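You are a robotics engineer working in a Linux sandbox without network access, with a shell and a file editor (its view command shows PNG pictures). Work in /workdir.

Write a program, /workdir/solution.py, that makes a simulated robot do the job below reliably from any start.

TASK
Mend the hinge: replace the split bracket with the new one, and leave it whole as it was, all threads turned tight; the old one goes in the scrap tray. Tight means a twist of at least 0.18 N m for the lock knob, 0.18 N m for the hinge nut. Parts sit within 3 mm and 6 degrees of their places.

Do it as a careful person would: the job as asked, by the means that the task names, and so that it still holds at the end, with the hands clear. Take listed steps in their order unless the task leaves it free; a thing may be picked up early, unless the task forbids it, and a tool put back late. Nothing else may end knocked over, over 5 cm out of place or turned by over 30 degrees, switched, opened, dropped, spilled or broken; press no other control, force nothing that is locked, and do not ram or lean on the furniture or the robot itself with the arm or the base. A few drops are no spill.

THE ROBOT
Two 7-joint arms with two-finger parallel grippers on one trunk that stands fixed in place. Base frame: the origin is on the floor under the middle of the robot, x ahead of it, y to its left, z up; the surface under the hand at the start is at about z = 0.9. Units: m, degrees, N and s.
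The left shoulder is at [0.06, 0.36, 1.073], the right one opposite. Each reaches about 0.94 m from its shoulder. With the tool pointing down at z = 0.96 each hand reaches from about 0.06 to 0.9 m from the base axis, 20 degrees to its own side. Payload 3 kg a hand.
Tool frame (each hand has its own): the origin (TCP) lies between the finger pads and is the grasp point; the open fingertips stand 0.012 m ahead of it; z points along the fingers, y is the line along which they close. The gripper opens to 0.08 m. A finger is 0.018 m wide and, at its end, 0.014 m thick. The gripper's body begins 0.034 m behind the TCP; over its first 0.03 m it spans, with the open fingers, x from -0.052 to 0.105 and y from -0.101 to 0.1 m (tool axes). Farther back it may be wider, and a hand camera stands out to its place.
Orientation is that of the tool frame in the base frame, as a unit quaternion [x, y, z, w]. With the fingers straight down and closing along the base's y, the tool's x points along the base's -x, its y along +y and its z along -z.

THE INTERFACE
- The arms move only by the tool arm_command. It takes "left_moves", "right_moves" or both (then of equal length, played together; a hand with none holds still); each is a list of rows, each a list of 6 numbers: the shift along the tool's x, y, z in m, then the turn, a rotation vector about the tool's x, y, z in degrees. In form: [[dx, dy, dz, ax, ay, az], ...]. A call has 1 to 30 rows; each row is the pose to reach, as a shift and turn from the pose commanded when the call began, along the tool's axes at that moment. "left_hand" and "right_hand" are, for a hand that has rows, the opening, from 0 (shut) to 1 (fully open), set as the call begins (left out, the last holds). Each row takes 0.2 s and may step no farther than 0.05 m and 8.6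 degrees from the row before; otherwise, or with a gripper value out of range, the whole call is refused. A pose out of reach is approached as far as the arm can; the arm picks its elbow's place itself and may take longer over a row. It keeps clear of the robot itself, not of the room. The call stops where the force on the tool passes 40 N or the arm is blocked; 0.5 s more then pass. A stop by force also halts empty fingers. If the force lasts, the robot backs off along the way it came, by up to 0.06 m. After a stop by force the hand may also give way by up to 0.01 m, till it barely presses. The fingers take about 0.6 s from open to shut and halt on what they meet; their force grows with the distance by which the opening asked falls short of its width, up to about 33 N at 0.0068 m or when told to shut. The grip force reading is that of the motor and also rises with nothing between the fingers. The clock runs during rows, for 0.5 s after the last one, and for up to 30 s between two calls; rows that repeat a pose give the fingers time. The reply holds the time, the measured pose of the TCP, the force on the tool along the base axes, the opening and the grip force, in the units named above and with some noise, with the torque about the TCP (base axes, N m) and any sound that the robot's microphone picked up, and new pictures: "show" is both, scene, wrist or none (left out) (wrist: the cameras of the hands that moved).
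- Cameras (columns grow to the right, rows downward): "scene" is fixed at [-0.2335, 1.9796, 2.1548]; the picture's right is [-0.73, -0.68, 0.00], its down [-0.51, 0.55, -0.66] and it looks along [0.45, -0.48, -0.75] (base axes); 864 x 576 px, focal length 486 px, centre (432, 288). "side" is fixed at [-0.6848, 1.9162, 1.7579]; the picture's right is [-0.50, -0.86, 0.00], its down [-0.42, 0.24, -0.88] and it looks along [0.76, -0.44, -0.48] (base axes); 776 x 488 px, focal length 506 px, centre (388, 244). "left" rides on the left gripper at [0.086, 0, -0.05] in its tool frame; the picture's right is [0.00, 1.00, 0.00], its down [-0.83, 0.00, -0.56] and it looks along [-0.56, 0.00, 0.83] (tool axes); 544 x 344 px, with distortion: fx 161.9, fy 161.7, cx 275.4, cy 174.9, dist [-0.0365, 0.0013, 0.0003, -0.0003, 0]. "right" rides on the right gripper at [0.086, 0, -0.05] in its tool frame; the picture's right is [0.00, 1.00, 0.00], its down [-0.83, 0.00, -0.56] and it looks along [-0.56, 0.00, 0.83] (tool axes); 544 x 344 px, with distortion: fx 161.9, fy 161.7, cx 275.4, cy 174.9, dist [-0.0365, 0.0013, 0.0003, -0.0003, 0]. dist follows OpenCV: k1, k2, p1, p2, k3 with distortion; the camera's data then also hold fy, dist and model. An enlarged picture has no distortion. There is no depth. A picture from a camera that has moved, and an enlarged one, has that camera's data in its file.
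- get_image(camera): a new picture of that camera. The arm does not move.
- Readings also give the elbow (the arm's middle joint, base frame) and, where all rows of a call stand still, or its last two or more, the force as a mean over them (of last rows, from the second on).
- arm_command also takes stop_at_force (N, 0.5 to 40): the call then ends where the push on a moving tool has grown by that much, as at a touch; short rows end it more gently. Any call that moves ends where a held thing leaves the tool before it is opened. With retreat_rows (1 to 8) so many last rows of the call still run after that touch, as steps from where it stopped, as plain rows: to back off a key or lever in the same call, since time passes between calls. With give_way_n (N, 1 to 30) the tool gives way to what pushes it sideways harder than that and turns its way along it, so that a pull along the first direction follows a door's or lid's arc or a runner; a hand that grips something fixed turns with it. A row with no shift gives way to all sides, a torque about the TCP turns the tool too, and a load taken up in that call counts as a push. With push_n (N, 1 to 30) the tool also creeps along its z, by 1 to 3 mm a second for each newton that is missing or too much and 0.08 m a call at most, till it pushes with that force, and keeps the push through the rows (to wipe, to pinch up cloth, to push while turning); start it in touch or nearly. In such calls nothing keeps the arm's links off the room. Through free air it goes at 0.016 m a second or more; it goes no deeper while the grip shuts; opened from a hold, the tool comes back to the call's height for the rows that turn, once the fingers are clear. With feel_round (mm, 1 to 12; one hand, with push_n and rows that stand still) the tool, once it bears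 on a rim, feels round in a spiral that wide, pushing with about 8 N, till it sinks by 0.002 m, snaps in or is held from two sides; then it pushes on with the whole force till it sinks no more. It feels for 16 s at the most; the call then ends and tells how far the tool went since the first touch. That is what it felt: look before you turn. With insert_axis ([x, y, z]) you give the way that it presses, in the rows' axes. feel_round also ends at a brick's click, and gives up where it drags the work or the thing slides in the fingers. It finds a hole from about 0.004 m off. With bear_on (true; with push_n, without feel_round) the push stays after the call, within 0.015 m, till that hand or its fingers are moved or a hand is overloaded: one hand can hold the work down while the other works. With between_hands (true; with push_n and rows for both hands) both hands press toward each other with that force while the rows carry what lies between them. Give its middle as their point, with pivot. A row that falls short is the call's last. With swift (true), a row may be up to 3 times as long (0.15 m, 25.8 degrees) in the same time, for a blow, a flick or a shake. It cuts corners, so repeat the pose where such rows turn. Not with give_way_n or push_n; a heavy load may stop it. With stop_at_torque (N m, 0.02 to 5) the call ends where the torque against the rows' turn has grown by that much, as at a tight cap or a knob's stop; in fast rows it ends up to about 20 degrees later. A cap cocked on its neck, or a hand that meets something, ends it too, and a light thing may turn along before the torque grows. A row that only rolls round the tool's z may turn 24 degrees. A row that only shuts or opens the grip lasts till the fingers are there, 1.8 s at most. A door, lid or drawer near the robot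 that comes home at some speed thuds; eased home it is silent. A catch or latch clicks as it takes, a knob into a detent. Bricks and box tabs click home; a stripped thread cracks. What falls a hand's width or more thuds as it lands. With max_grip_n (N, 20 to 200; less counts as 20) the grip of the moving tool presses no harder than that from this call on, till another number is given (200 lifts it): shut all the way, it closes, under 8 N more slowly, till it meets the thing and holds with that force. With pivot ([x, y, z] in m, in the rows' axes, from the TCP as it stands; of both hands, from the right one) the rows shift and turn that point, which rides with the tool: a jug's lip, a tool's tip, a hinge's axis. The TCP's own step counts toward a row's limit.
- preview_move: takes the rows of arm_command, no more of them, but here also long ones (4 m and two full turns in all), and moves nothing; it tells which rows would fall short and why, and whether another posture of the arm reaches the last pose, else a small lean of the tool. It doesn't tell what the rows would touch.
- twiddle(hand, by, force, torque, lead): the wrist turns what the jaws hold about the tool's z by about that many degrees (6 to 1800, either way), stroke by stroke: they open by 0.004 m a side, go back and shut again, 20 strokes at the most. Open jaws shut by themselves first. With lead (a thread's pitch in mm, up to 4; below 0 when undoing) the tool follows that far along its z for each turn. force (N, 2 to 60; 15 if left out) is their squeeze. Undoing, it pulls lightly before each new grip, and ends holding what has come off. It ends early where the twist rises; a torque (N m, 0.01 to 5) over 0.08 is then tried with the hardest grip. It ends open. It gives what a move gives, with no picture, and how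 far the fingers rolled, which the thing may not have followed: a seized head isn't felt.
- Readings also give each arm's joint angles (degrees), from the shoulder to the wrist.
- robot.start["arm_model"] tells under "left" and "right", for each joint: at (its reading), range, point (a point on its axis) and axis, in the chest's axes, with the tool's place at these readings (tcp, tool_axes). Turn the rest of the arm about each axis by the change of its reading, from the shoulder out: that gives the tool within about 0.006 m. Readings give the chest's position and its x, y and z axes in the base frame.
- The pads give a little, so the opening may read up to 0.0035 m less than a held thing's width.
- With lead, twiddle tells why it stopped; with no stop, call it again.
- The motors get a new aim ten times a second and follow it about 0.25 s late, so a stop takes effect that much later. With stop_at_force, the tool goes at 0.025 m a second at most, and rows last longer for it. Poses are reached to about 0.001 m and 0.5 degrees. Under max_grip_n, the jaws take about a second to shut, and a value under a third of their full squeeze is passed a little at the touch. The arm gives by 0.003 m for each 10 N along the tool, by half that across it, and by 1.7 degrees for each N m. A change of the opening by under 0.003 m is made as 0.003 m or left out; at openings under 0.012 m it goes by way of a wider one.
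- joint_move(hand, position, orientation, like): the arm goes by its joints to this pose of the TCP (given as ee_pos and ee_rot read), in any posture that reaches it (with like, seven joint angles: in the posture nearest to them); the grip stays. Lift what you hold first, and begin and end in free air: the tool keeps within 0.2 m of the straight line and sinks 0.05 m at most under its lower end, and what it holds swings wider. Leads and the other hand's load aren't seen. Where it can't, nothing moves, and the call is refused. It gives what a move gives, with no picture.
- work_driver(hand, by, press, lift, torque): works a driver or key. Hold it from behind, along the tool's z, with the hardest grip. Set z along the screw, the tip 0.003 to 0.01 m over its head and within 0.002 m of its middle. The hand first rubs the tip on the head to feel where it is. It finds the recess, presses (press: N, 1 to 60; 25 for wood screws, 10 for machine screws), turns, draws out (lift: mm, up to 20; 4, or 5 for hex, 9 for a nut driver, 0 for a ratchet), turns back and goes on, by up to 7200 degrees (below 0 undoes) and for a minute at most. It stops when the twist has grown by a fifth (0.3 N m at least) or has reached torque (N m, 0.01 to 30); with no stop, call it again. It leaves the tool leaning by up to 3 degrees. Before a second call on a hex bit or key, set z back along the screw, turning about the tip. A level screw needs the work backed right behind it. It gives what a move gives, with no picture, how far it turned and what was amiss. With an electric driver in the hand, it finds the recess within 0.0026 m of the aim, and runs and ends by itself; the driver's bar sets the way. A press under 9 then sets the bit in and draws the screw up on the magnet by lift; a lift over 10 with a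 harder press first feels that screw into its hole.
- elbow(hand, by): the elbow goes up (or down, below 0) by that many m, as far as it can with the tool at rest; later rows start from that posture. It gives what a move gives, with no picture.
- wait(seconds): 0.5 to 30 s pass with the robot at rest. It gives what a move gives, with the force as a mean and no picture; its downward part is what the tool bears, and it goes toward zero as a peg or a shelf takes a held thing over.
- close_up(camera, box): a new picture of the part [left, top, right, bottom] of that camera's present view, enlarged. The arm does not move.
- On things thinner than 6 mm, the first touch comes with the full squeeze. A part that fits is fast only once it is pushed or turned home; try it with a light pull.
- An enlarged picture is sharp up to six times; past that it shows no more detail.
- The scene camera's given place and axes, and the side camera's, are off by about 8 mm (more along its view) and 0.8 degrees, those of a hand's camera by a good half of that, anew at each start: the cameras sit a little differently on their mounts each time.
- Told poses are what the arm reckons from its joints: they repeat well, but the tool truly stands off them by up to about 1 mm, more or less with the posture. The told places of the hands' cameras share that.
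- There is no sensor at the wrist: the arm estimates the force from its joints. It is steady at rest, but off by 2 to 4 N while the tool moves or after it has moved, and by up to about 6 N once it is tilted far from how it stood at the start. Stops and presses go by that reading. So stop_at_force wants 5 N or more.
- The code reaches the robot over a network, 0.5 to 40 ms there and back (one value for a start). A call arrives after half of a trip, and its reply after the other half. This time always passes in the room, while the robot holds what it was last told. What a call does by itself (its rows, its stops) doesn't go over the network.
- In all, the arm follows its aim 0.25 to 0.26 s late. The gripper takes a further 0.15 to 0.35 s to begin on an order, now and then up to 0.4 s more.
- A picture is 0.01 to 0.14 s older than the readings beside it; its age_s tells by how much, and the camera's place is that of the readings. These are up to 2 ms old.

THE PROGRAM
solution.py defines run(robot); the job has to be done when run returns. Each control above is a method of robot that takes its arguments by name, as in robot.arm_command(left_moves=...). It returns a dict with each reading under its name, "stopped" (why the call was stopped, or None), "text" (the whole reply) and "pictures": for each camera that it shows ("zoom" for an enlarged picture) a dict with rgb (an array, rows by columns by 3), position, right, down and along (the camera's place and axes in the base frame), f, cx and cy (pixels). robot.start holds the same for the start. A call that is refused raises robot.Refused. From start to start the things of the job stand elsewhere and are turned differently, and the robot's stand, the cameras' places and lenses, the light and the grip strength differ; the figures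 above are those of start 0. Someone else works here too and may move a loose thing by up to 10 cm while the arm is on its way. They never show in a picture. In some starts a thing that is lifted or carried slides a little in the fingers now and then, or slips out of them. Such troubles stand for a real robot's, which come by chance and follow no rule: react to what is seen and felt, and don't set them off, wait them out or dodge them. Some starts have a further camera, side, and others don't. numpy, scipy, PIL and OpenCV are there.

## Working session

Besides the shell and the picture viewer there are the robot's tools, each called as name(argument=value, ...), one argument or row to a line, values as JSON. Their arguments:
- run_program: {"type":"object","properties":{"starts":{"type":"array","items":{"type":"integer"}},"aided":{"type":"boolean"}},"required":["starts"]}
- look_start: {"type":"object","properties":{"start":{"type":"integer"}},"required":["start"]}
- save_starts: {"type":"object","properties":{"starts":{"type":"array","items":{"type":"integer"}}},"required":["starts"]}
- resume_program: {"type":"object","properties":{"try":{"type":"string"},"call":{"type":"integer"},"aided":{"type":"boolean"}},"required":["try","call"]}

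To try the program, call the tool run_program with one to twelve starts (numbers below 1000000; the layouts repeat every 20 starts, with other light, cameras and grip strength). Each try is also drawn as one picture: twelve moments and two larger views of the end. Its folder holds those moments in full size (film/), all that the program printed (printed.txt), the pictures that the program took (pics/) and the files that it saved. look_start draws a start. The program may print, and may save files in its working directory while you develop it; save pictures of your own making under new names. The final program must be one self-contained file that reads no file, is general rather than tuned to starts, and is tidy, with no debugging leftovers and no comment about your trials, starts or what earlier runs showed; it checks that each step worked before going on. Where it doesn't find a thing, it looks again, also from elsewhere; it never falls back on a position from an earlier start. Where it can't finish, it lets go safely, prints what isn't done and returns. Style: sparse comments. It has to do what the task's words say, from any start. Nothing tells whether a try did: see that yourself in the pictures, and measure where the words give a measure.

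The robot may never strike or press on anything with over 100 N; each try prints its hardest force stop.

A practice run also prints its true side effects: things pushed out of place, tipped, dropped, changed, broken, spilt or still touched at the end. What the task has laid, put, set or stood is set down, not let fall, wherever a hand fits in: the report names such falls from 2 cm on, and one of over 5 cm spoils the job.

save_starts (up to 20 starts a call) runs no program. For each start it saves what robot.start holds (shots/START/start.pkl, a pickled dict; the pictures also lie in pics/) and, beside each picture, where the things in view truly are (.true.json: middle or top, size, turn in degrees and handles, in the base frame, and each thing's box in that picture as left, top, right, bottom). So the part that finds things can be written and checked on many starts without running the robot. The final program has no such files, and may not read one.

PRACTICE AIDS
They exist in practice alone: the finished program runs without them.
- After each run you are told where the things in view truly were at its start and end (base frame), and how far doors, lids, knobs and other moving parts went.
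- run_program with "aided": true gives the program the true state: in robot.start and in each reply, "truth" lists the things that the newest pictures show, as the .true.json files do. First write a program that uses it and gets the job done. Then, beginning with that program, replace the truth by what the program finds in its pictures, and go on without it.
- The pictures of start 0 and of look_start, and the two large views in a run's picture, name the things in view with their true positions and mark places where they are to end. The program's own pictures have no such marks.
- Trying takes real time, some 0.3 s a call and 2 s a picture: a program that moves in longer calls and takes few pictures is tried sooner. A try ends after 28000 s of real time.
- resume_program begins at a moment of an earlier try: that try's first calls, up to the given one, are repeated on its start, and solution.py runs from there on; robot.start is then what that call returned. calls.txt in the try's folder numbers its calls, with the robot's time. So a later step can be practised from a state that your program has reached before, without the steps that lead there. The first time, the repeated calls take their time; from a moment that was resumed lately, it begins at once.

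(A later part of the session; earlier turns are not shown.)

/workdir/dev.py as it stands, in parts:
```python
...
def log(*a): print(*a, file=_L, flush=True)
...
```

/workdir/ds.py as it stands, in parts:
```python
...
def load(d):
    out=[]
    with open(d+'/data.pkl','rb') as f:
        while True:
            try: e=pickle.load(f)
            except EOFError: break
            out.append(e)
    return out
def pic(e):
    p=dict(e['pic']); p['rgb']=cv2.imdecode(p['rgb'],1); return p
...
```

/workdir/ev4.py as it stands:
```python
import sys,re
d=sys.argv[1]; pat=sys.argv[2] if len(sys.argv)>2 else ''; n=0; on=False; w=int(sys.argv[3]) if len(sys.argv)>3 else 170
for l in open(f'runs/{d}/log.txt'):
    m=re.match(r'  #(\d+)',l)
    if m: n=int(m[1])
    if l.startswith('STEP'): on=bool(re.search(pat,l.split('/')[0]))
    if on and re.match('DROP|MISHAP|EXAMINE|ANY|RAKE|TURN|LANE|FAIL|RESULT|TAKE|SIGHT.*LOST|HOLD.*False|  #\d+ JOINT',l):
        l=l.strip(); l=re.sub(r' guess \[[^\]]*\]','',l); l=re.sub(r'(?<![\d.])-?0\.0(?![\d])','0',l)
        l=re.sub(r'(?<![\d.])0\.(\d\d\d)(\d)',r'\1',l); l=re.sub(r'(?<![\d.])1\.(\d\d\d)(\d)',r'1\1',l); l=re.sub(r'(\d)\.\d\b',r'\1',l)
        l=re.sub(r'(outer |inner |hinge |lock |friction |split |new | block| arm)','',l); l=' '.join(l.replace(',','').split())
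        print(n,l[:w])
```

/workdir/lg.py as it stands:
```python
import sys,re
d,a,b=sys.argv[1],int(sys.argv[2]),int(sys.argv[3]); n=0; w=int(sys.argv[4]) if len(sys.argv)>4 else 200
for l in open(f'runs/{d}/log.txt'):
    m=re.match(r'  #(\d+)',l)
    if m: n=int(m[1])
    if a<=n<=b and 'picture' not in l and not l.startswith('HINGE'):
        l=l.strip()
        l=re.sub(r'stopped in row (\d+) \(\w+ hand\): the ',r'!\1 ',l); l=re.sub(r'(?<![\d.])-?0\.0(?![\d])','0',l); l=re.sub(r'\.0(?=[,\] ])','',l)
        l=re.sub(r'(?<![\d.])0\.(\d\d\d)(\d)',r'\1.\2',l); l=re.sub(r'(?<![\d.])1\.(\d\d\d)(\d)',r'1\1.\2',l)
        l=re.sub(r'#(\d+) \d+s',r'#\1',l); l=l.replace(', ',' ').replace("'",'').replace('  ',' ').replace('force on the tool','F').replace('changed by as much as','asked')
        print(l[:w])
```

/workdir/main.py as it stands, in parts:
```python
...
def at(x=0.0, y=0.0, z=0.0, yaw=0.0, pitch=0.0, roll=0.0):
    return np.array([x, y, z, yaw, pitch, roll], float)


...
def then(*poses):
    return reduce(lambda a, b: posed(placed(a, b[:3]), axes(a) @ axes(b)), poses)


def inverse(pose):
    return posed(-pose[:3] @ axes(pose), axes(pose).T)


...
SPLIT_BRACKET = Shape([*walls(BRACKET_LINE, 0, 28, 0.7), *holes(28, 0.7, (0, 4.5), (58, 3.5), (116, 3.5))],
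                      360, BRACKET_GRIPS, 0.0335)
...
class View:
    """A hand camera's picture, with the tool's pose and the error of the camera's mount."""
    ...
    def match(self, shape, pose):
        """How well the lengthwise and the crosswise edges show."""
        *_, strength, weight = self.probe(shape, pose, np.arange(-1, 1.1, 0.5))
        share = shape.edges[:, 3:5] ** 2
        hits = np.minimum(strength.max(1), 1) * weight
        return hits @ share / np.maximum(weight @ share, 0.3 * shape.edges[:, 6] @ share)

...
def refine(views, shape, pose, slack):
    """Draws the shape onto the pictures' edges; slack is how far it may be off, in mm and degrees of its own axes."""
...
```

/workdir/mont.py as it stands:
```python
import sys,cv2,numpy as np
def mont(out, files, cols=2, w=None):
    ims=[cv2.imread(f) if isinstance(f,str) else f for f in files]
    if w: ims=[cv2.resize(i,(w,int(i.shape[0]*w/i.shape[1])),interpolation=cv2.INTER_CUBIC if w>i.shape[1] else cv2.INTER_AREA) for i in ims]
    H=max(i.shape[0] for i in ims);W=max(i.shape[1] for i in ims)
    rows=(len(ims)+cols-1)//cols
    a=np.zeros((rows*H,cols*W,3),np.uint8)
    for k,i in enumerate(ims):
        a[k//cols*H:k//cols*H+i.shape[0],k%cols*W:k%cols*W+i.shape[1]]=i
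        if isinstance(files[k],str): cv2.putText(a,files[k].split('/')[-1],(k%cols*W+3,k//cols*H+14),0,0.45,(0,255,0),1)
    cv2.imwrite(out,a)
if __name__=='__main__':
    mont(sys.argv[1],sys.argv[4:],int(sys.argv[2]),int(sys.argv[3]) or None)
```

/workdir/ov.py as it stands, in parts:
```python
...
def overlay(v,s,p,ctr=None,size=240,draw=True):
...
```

View /workdir/runs/012_start12/film.png

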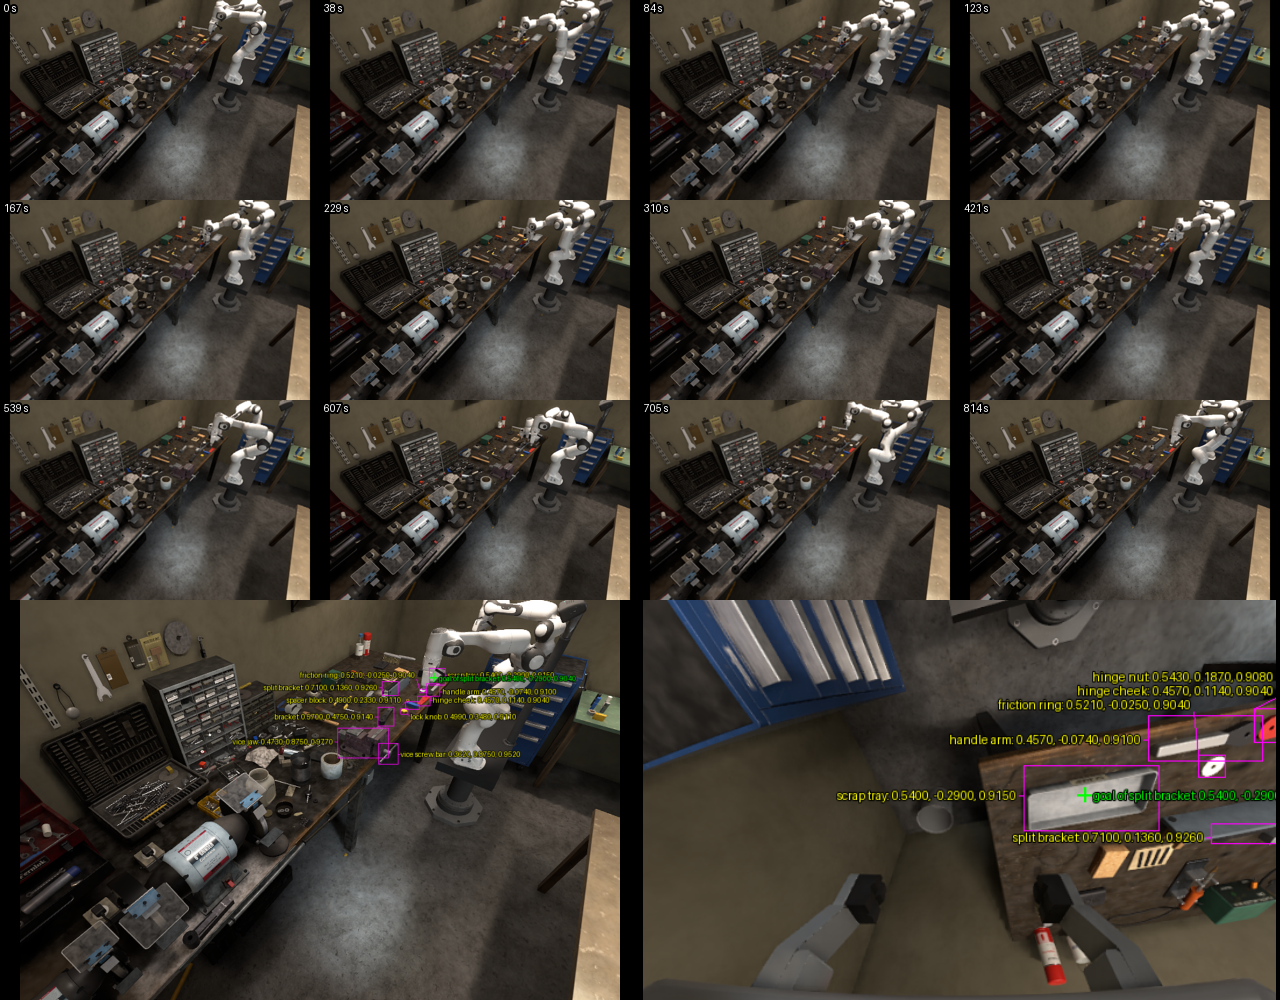

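```bash
cd /workdir && sed -i "s/re.match('DROP/re.match(r'DROP/" ev4.py; python3 lg.py 012_start12 451 464 170 | grep -v '^ANY\|^EXAM'; echo; grep -E '^  #(8[0-9]|9[0-9]|10[0-9]|12[4-9]|13[0-2]|16[0-9]|17[0-9]|18[0-3]) ' runs/012_start10/log.txt | grep -v picture | sed -E 's/^  #([0-9]+) .*-> \[([0-9.-]{5})[0-9]* ([0-9.-]{5})[0-9]* ([0-9.-]{5})[0-9]* \| ([-0-9]+)\.[0-9] ([-0-9]+).*(J[-0-9,]+).*/\1 \2 \3 \4 y\5 p\6 \7/' | cut -c1-60 | paste - - -
```

```text
RAKE split bracket [610.3 060.0 917.6 | 90.3 -0.5 -13.6]
LANE False [ 134.9 -000.4 -0.  ]
#452 l 4r [0 0 -89.8 0 0 0] -> [606.5 135.3 1199.7 | 32.5 0 -0.4] w79.9 F [0 1 0] M0.00 J91,-96,40
#453 l 13r [-0.7 456.8 0 0 0 0] -> [360.8 520.8 1198.9 | 32.5 0 -0.4] w79.9 F [1 2 1] M0.07 J109,-151,21
#454 JOINT left [-27 -39.7 -0.7 136.3 -0.6 83.5 -14.4] None
#455 l 13r [-138.5 -433.8 138.5 0.1 -0.1 13.2] -> [593.0 128.0 1060.8 | -0.3 -0.1 -0.2] w79.9 F [0 1 0] M0.10 J-8,32,-4
#456 l 6r [0 0 79.9 0 0 0] {hand: 0} -> [592.6 128.2 981.4 | -0.2 0 -0.1] w0 F [1 2 1] M0.14 J-6,31,-8
#457 l 2r [-0.6 1.5 1.3 -0.1 0 -0.1] -> [593.1 130.3 980.5 | -0.2 0 -0.1] w0 F [0 1 1] M0.19 J-6,31,-8
#458 l 2r [-0.2 -0.6 0.5 -0.1 0 -0.1] -> [593.2 130.1 980.4 | -0.2 0 -0.1] w0 F [-2 3 3] M0.17 J-6,31,-8
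#459 l 1r [0 0 33 0 0 0] {force: 6} -> [593.1 129.4 979.7 | -0.2 0 -0.1] w0 F [-1 0 1] M0.01 J-6,31,-8 !1 F changed
#460 l 27r [-134.9 0 0 0 0 0] {push_n: 11} -> [728.8 129.5 954.4 | -0.2 0 -0.2] w0 F [-3 1 6] M0.01 J0,24,-16
#461 l 3r [0 -0.4 -105.6 0 0 0] -> [727.5 128.8 1058.1 | -0.2 -0.2 0.2] w0 F [1 2 1] M-0.04 J0,25,-14
#462 l 1r [0 0 0 0 0 0] {hand: 0.62} -> [728.7 128.5 1057.8 | -0.3 -0.2 0.2] w49.8 F [0 1 1] M0.10 J0,25,-14
#463 l 12r [-15.9 6.7 -50.3 0 0.3 162.9] {swift: 1} -> [744.1 135.1 1108.3 | -163 0.1 -0.1] w49.8 F [1 3 0] M-0.20 J-11,48,-29

80 0.553 0.076 1.002 y-45 p0 J2,46,-24	81 0.555 0.076 1.002 y-152 p-0 J-15,81,-58	82 0.555 0.076 1.004 y-152 p0 J-15,81,-58
83 0.554 0.076 1.028 y-152 p-0 J-15,82,-56	85 0.489 0.075 1.028 y-152 p0 J-21,87,-55	86 0.490 0.075 1.028 y-152 p-0 J-21,87,-55
87 0.490 0.085 1.028 y-170 p-0 J-18,84,-52	88 0.490 0.085 1.028 y-170 p-0 J-18,84,-52	89 0.490 0.085 1.029 y-170 p-0 J-18,84,-52
92 0.490 0.085 1.029 y-170 p-0 J-18,84,-52	93 0.490 0.084 1.060 y-170 p-0 J-19,87,-51	94 0.489 0.085 1.200 y-170 p-0 J-14,92,-44
95 0.357 -0.51 1.199 y-170 p0 J-115,138,-49	  #96 JOINT right [-27.3, -39.8, -0.5, 136.3, -0.5, 83.5, -1	97 0.490 0.085 1.069 y-8 p0 J-4,56,-18
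99 0.490 0.085 1.069 y91 p-0 J-15,73,-32	101 0.490 0.085 1.069 y-169 p0 J-19,87,-49	103 0.489 0.085 1.203 y-169 p0 J-15,91,-42
104 0.359 -0.51 1.199 y-169 p0 J-113,138,-50	  #105 JOINT right [-26.9, -39.8, -1.0, 136.4, -0.5, 83.4, -	106 0.490 0.085 1.057 y-0 p-19 J-65,110,3
108 0.490 0.084 0.942 y-0 p-19 J-77,124,15	109 0.490 0.085 0.944 y0 p-20 J-77,124,15	124 0.490 0.164 0.946 y-0 p-19 J-80,128,20
126 0.490 0.165 1.061 y-0 p-19 J-75,120,13	127 0.490 0.164 1.199 y-0 p-19 J-75,116,9	128 0.358 -0.51 1.199 y-0 p-0 J-116,138,-48
  #129 JOINT right [-27.1, -39.9, -0.7, 136.4, -0.5, 83.3, -	130 0.553 0.018 1.060 y-44 p0 J-10,54,-18	132 0.552 0.019 1.020 y-44 p0 J-8,52,-20
161 0.543 0.018 1.027 y-153 p-0 J-27,88,-56	162 0.543 0.018 1.027 y-153 p-0 J-27,88,-56	163 0.543 0.018 1.028 y-153 p-0 J-27,88,-56
166 0.543 0.018 1.028 y-153 p-0 J-27,88,-56	167 0.543 0.018 1.060 y-153 p-0 J-27,91,-55	168 0.542 0.019 1.200 y-153 p-0 J-23,96,-47
169 0.464 -0.21 1.199 y52 p-0 J-95,132,-29	170 0.385 -0.44 1.199 y-102 p0 J-149,149,-22	171 0.377 -0.47 1.198 y-119 p0 J-163,155,-17
  #172 JOINT right [-27.1, -39.9, -0.6, 136.4, -0.4, 83.5, -	173 0.543 0.018 1.066 y-16 p0 J-6,49,-13	175 0.543 0.018 1.066 y82 p-0 J-20,67,-24
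177 0.543 0.018 1.066 y-177 p0 J-27,82,-41	179 0.543 0.018 1.200 y-177 p0 J-24,86,-35	180 0.360 -0.52 1.200 y-177 p0 J-113,138,-50
  #181 JOINT right [-26.9, -39.8, -1.0, 136.4, -0.4, 83.4, -	182 0.544 0.018 1.058 y146 p0 J20,19,-5	
```

```bash
cd /workdir && python3 ev4.py 012_start13 'handle|scrap the' 150; python3 ev4.py 012_start14 'ring' 150; head -3 runs/012_start13/calls.txt; grep -n 'JOINT' runs/012_start13/log.txt | head -2 | cut -c1-40; grep joint_move runs/012_start13/calls.txt | head -2 | cut -c1-80; cat ds.py ov.py
```

```text
367 TAKE handle right [-0.068 0 0] [654 -040 952 | 89 0 0]
381 DROP handle at [-18. 50. 95.] -> [-85. 69. 15.] yaw -99 tilt 20
381 MISHAP slipped out of the fingers
391 ANY 0.89 [597 -052 900 | 80 0 0] flat 0.89
391 EXAMINE handle 0.89 [597 -052 899 | 80 0 0] mid [ 584 -125 909] TRUE [0.586 -0.125 0.914] yaw -99 tilt 20
391 RAKE handle [597 -052 899 | 80 0 0]
391 TAKE cheek right [0.048 0 0] [507 -040 899 | 90 0 0]
411 LANE True [-066 000 0. ]
418 ANY 0.90 [600 -053 902 | 80 0 -15] flat 0.93
418 EXAMINE handle 0.93 [600 -053 902 | 80 -0 -13] mid [ 585 -125 911] TRUE [0.586 -0.125 0.914] yaw -99 tilt 20
418 RAKE handle [600 -053 902 | 80 -0 -13]
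418 LANE False [-067 000 0. ]
433 ANY 0.87 [526 -051 898 | 87 0 0] flat 0.88
433 EXAMINE handle 0.88 [526 -051 899 | 87 0 0] mid [ 523 -0.125 909] TRUE [0.523 -0.125 0.91] yaw -93 tilt 0
433 TAKE handle right [-0.068 0 0] [526 -051 899 | 87 0 0]
451 MISHAP no place for the handle
451 MISHAP no place for the handle
451 MISHAP no place for the handle
451 MISHAP no place for the handle
451 MISHAP no place for the handle
451 MISHAP no place for the handle
451 MISHAP no place for the handle
451 MISHAP no place for the handle
451 FAIL no place for the handle
452 RESULT take off the handle FAIL ['#383 slipped out of fingers' '#391 rake' '#418 rake' '#451 no place for handle' '#451 no place for handle' '#451 no 
501 EXAMINE scrap tray 0.98 [591 -391 899 | -90 0 0] mid [ 591 -391 914] TRUE [0.59 -0.39 0.915] yaw -90 tilt 0
501 TAKE bracket right [0.07 0 0] [654 -040 919 | 89 0 0]
515 DROP bracket at [-30. 4. 96.] -> [44. 65. 15.] yaw -90 tilt 180
515 MISHAP slipped out of the fingers
525 EXAMINE scrap tray 0.98 [591 -391 899 | -90 0 0] mid [ 591 -391 914] TRUE [0.59 -0.39 0.915] yaw -90 tilt 0
531 ANY 0.84 [588 -073 895 | 89 0 0] flat 0.81
531 EXAMINE bracket 0.81 [654 -040 899 | 89 0 0] mid [655 036 913] TRUE [0.59 0.004 0.914] yaw -90 tilt 180
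531 RAKE bracket [654 -040 899 | 89 0 0]
531 TAKE ring right [0 330 0] [569 034 899 | -0 0 0]
534 SIGHT ring 0.16 LOST [561 025 899 | -30 0 0] was [569 034 899 | -30 0 0] mid [561 025 903] TRUE [0.547 0.037 0.904] yaw -177 tilt 0
534 MISHAP the ring isn't where it was
540 EXAMINE scrap tray 0.99 [591 -391 899 | -90 0 0] mid [ 591 -391 914] TRUE [0.59 -0.39 0.915] yaw -90 tilt 0
543 #543 JOINT right [-26 -39 -1 136 -0 83 -14] None
550 ANY 0.81 [593 -073 898 | 89 -0 -10] flat 0.47
550 EXAMINE bracket 0.47 [588 -073 899 | 89 0 0] mid [589 003 913] TRUE [0.59 0.004 0.914] yaw -90 tilt 180
550 RAKE bracket [588 -073 899 | 89 0 0]
550 TAKE spacer left [0 0 0] [540 132 899 | -0 0 0]
570 LANE True [-071 000 0. ]
578 ANY 0.82 [589 -073 898 | 89 0 0] flat 0.82
578 EXAMINE bracket 0.82 [589 -073 899 | 89 0 0] mid [589 003 913] TRUE [0.59 0.004 0.914] yaw -90 tilt 180
578 RAKE bracket [589 -073 899 | 89 0 0]
578 TAKE handle left [-0.068 180 0] [526 -052 899 | 87 0 0]
580 SIGHT handle 0.27 LOST [538 -061 899 | 83 0 0] was [526 -052 899 | 87 0 0] mid [ 0.53 -134 909] TRUE [0.727 0.004 0.91] yaw -90 tilt 0
580 MISHAP the handle isn't where it was
587 EXAMINE scrap tray 0.99 [591 -391 899 | -90 0 0] mid [ 591 -391 914] TRUE [0.59 -0.39 0.915] yaw -90 tilt 0
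593 ANY 0.81 [586 -072 899 | 89 -0 7] flat 0.83
593 EXAMINE bracket 0.83 [589 -073 899 | 89 0 0] mid [589 003 913] TRUE [0.59 0.004 0.914] yaw -90 tilt 180
593 RAKE bracket [589 -073 899 | 89 0 0]
600 ANY 0.54 [546 036 890 | 81 0 0] flat 0.49
600 EXAMINE handle 0.49- [589 -072 909 | 63 0 0] mid [ 556 -138 919] TRUE [0.727 0.004 0.91] yaw -90 tilt 0
607 ANY 0.43 [617 -226 927 | 90 -2 98] flat 0.26
607 EXAMINE handle 0.26- [629 -214 920 | -5 0 0] mid [ 555 -207 930] TRUE [0.727 0.004 0.91] yaw -90 tilt 0
614 ANY 0.59 [608 -033 932 | -92 -5 -71] flat 0.18
614 EXAMINE handle 0.18- [613 011 897 | 7 0 0] mid [540 002 907] TRUE [0.727 0.004 0.91] yaw -90 tilt 0
621 ANY 0.43 [449 -231 926 | 89 0 53] flat 0.22
621 EXAMINE handle 0.22- [485 -181 920 | 3 0 0] mid [ 412 -186 930] TRUE [0.727 0.004 0.91] yaw -90 tilt 0
621 FAIL the handle wasn't found
621 RESULT scrap the bracket FAIL ['#517 slipped out of fingers' '#531 rake' "#534 ring isn't where it was" '#543 jm' '#550 rake' '#578 rake' "#580 handle
322 TAKE ring right [0 0 0] [655 059 947 | 90 0 0]
336 DROP ring at [-5. 5. 96.] -> [-28. 61. 12.] yaw -76 tilt 180
336 MISHAP slipped out of the fingers
343 #343 JOINT right [-27 -39 -0 136 -0 83 -14] None
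349 ANY 1.00 [592 031 909 | 90 0 0] flat 0.45
349 EXAMINE ring 0.45 [592 031 909 | 90 0 0] mid [592 031 913] TRUE [0.593 0.032 0.912] yaw -76 tilt 180
349 RAKE ring [592 031 909 | 90 0 0]
351 TAKE handle left [-0.068 180 0] [506 000 899 | 90 0 0]
372 LANE True [-032 0. 0. ]
375 #375 JOINT right [-27 -39 -0 136 -0 83 -14] None
382 ANY 1.00 [592 031 908 | -15 0 0] flat 1.00
382 EXAMINE ring 1.00 [592 031 908 | -15 0 0] mid [592 031 0.912 ] TRUE [0.593 0.032 0.912] yaw -76 tilt 180
382 RAKE ring [592 031 908 | -15 0 0]
382 LANE False [-032 -0. 0. ]
388 MISHAP stopped in row 10 (left hand): the force on the tool passed its limit at 40 N (the readings are from after the stop); the commanded pose is now
397 ANY 0.95 [570 027 905 | -135 0 0] flat 0.94
397 EXAMINE ring 0.94 [570 027 905 | -135 0 0] mid [570 027 909] TRUE [0.571 0.028 0.91] yaw -81 tilt 163
397 RAKE ring [570 027 905 | -135 0 0]
397 LANE False [-0.015 -0. 0. ]
403 MISHAP stopped in row 7 (left hand): the force on the tool passed its limit at 40 N (the readings are from after the stop); the commanded pose is now 
412 ANY 0.97 [568 029 906 | -30 -9 15] flat 0.99
412 EXAMINE ring 0.99 [568 028 906 | -135 15 4] mid [567 028 910] TRUE [0.568 0.029 0.91] yaw -85 tilt 165
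412 TAKE ring left [0 0 0] [568 028 906 | -135 15 4]
432 RESULT take off the ring ok8 ['#338 slipped out of fingers' '#343 jm' '#349 rake' '#375 jm' '#382 rake' '#388 stopped in row 10 (left hand): force on 
1 2.6 s arm_command
2 5.2 s arm_command
3 5.2 s close_up
202:  #163 JOINT right [-26.9, -39.7, -0
213:  #172 JOINT right [-27.0, -39.8, -0
163 281.2 s joint_move
172 303.4 s joint_move
import pickle,cv2,numpy as np,glob
def load(d):
    out=[]
    with open(d+'/data.pkl','rb') as f:
        while True:
            try: e=pickle.load(f)
            except EOFError: break
            out.append(e)
    return out
def pic(e):
    p=dict(e['pic']); p['rgb']=cv2.imdecode(p['rgb'],1); return p
def sheet(out,es,cols=4,w=400,gamma=1):
    from mont import mont
    ims=[]
    for e in es:
        im=pic(e)['rgb'][...,::-1].copy() if isinstance(e,dict) else e
        if gamma!=1: im=(255*(im/255.)**gamma).astype('u1')
        if isinstance(e,dict): cv2.putText(im,e['tag']+' '+e['arm'][0],(4,20),0,0.7,(0,255,0),2)
        ims.append(im)
    mont(out,ims,cols,w)
from fv import *
from mont import mont
def overlay(v,s,p,ctr=None,size=240,draw=True):
    ctr=cen(s,p) if ctr is None else ctr
    c=v.project(ctr); sc=v.picture['f']/np.linalg.norm(v.eye-ctr); k=size/2/(sc*(s.length/2+.01))
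    im=cv2.warpAffine(v.picture['rgb'],np.array([[k,0,size/2-k*c[0]],[0,k,size/2-k*c[1]]]),(size,size),flags=cv2.INTER_CUBIC)[...,::-1].copy()
    im=(255*(im/255)**.75).astype('u1')
    if draw:
        pts,w=s.contours(p,v.eye); px=(v.project(placed(p,pts))-c)*k+size/2
        for q in px[w>0][::2]: cv2.circle(im,tuple(np.int32(q*16)),10,(255,0,255),-1,cv2.LINE_AA,4)
    return im
if __name__=='__main__':
    C=pickle.load(open('cases.pkl','rb')); ims=[]
    for run,name,T in (('10','hinge nut',180),('16','hinge nut',180),('16','lock knob',180),('15','handle arm',33),('17','handle arm',90)):
        c=[c for c in C if c['run'][4:]==run and c['name']==name and c['tilt']==T][0]; s=SH[name]; V=getviews(c)
        if T==180: p=at(*c['true'][:2],c['hinge'][2]+s.height,0,0,180); p=max((refine(V,s,p+at(yaw=y),(3,3,1,8,0,0)) for y in (0,18,36,54)),key=lambda x:x[0])[1]
        else: p=at(*c['true'])-s.middle
        ims+=[overlay(v,s,p,c['true'],draw=T==180) for v in (V*2)[:3]]
    mont('v/a.png',ims,6,210)
```

```bash
cd /workdir && cat fv.py | head -30; cat > t.py <<'E'
from main import *
import ds
from ov import overlay
from mont import mont
np.set_printoptions(precision=4,suppress=True,linewidth=200)
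ims=[]
for run,n in (('012_start12',451),('012_start13',531),('012_start10',None),('012_start14',None),('012_start15',None),('012_start11',None)):
    D=ds.load('runs/'+run)
    if n is None:
        k=0
        for l in open(f'runs/{run}/log.txt'):
            if l.startswith('  #'): k=int(l[3:].split()[0])
            if l.startswith('EXAMINE split'): n=k; break
    E=[e for e in D if n-5<e['n']<=n]; V=[View(ds.pic(e),e['tool'],e['mount']) for e in E]
    seat=then(E[0]['hinge'],at(z=.02))
    s,p=refine(V,SPLIT_BRACKET,seat,(1,1,0,1,0,0))
    print(run,len(V),'%.2f'%s,then(inverse(seat),p)[:4],[v.match(SPLIT_BRACKET,p).round(2) for v in V],[t['centre'] for t in E[-1]['truth'] if t['name']=='split bracket'])
    if len(ims)<6: ims+=[overlay(v,SPLIT_BRACKET,p,size=380,draw=i==1) for i,v in enumerate(V)]
mont('v/a.png',ims,3,380)
E
OMP_NUM_THREADS=1 python3 t.py
```

```text
import pickle,ds,sys,time,numpy as np
import main as m
from main import *
from fails import SH
from multiprocessing import Pool
cv2.setNumThreads(1)
def tilt(p): return np.degrees(np.arccos(np.clip(axes(p)[2,2],-1,1)))
def cen(s,p): return then(p,s.middle+at(z=s.height/2))[:3]
def getviews(c):
    V=[View(ds.pic(e),e['tool'],e['mount']) for e in c['es']]
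    V=[v for v in V if v.shows(v.project(c['true']+np.array([[.02,.02,0],[-.02,-.02,0],[.02,-.02,0],[-.02,.02,0]]))).all()]
    out=[]
    for v in sorted(V,key=lambda v:-v.picture['f']/np.linalg.norm(v.eye-c['true'])):
        if all(np.linalg.norm(v.eye-o.eye)>.03 for o in out): out.append(v)
    return out[:3]
def one(c):
    s=SH[c['name']]; V=getviews(c)
    if len(V)<2: return '%s %s few'%(c['run'],c['name'])
    H=c['hinge']; K=boxes_at(H,STAND)
    for t in c['es'][0]['truth']:
        if t['name'] in SH and np.linalg.norm(np.array(t['centre'])-c['true'])>.004 and t['tilt']<5:
            o=SH[t['name']]; K.append(at(*t['centre'][:2],t['centre'][2]+o.height/2,t['yaw'],o.length/2,o.width/2))
    t0=time.process_time(); ctr=at(*(c['true'][:2]+[.03,-.02]),H[2]); G=list(search_space(V,s,ctr,.11,K)); t1=time.process_time()
    F=sorted((f for f in fit_any(V,s,G) if s.lowest(f[1])>H[2]-.003),key=lambda f:-f[0]); t2=time.process_time()
    q,p=F[0]; T=c['tilt'] if s.lead else min(c['tilt'],180-c['tilt'])
    wrong=max([f[0] for f in F if abs(tilt(f[1])-T)>20 or np.linalg.norm(cen(s,f[1])-c['true'])>.008] or [0])
    right=max([f[0] for f in F if abs(tilt(f[1])-T)<20 and np.linalg.norm(cen(s,f[1])-c['true'])<.008] or [0])
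    far=max([f[0] for f in F if np.linalg.norm(cen(s,f[1])-c['true'])>.04] or [0])
    return '%s %-5s v%d T%3d z%2.0f | right %.2f wrong %.2f far %.2f tilt %3.0f err %4.1f tint %.1f cpu %.0f+%.0f'%(c['run'][4:],c['name'].split()[-1][:5],len(V),T,1e3*(c['true'][2]-.9),right,wrong,far,tilt(p),1e3*np.linalg.norm(cen(s,p)-c['true']),max(v.tinted(s,p) for v in V),t1-t0,t2-t1)
if __name__=='__main__':
012_start12 3 0.72 [ 0.0006 -0.0007  0.      0.2314] [array([0.54, 0.78]), array([0.87, 0.59]), array([0.74, 0.85])] [[0.605, 0.137, 0.934]]
012_start13 3 0.55 [-0.0004  0.0022  0.      0.6671] [array([0.58, 0.49]), array([0.84, 0.69]), array([0.46, 0.47])] [[0.59, 0.004, 0.914]]
012_start10 3 0.78 [ 0.0003 -0.0011  0.     -0.2575] [array([0.81, 0.77]), array([0.83, 0.86]), array([0.73, 0.73])] [[0.555, 0.037, 0.934]]
012_start14 3 0.68 [ 0.0001 -0.0007  0.     -0.1674] [array([0.65, 0.72]), array([0.72, 0.51]), array([0.72, 0.8 ])] [[0.655, 0.138, 0.934]]
012_start15 3 0.61 [-0.0001 -0.0007 -0.     -0.4518] [array([0.75, 0.58]), array([0.73, 0.54]), array([0.67, 0.7 ])] [[0.655, -0.013, 0.938]]
012_start11 3 0.54 [-0.0003  0.0001  0.      0.2047] [array([0.59, 0.48]), array([0.84, 0.61]), array([0.63, 0.53])] [[0.444, 0.056, 0.922]]
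```

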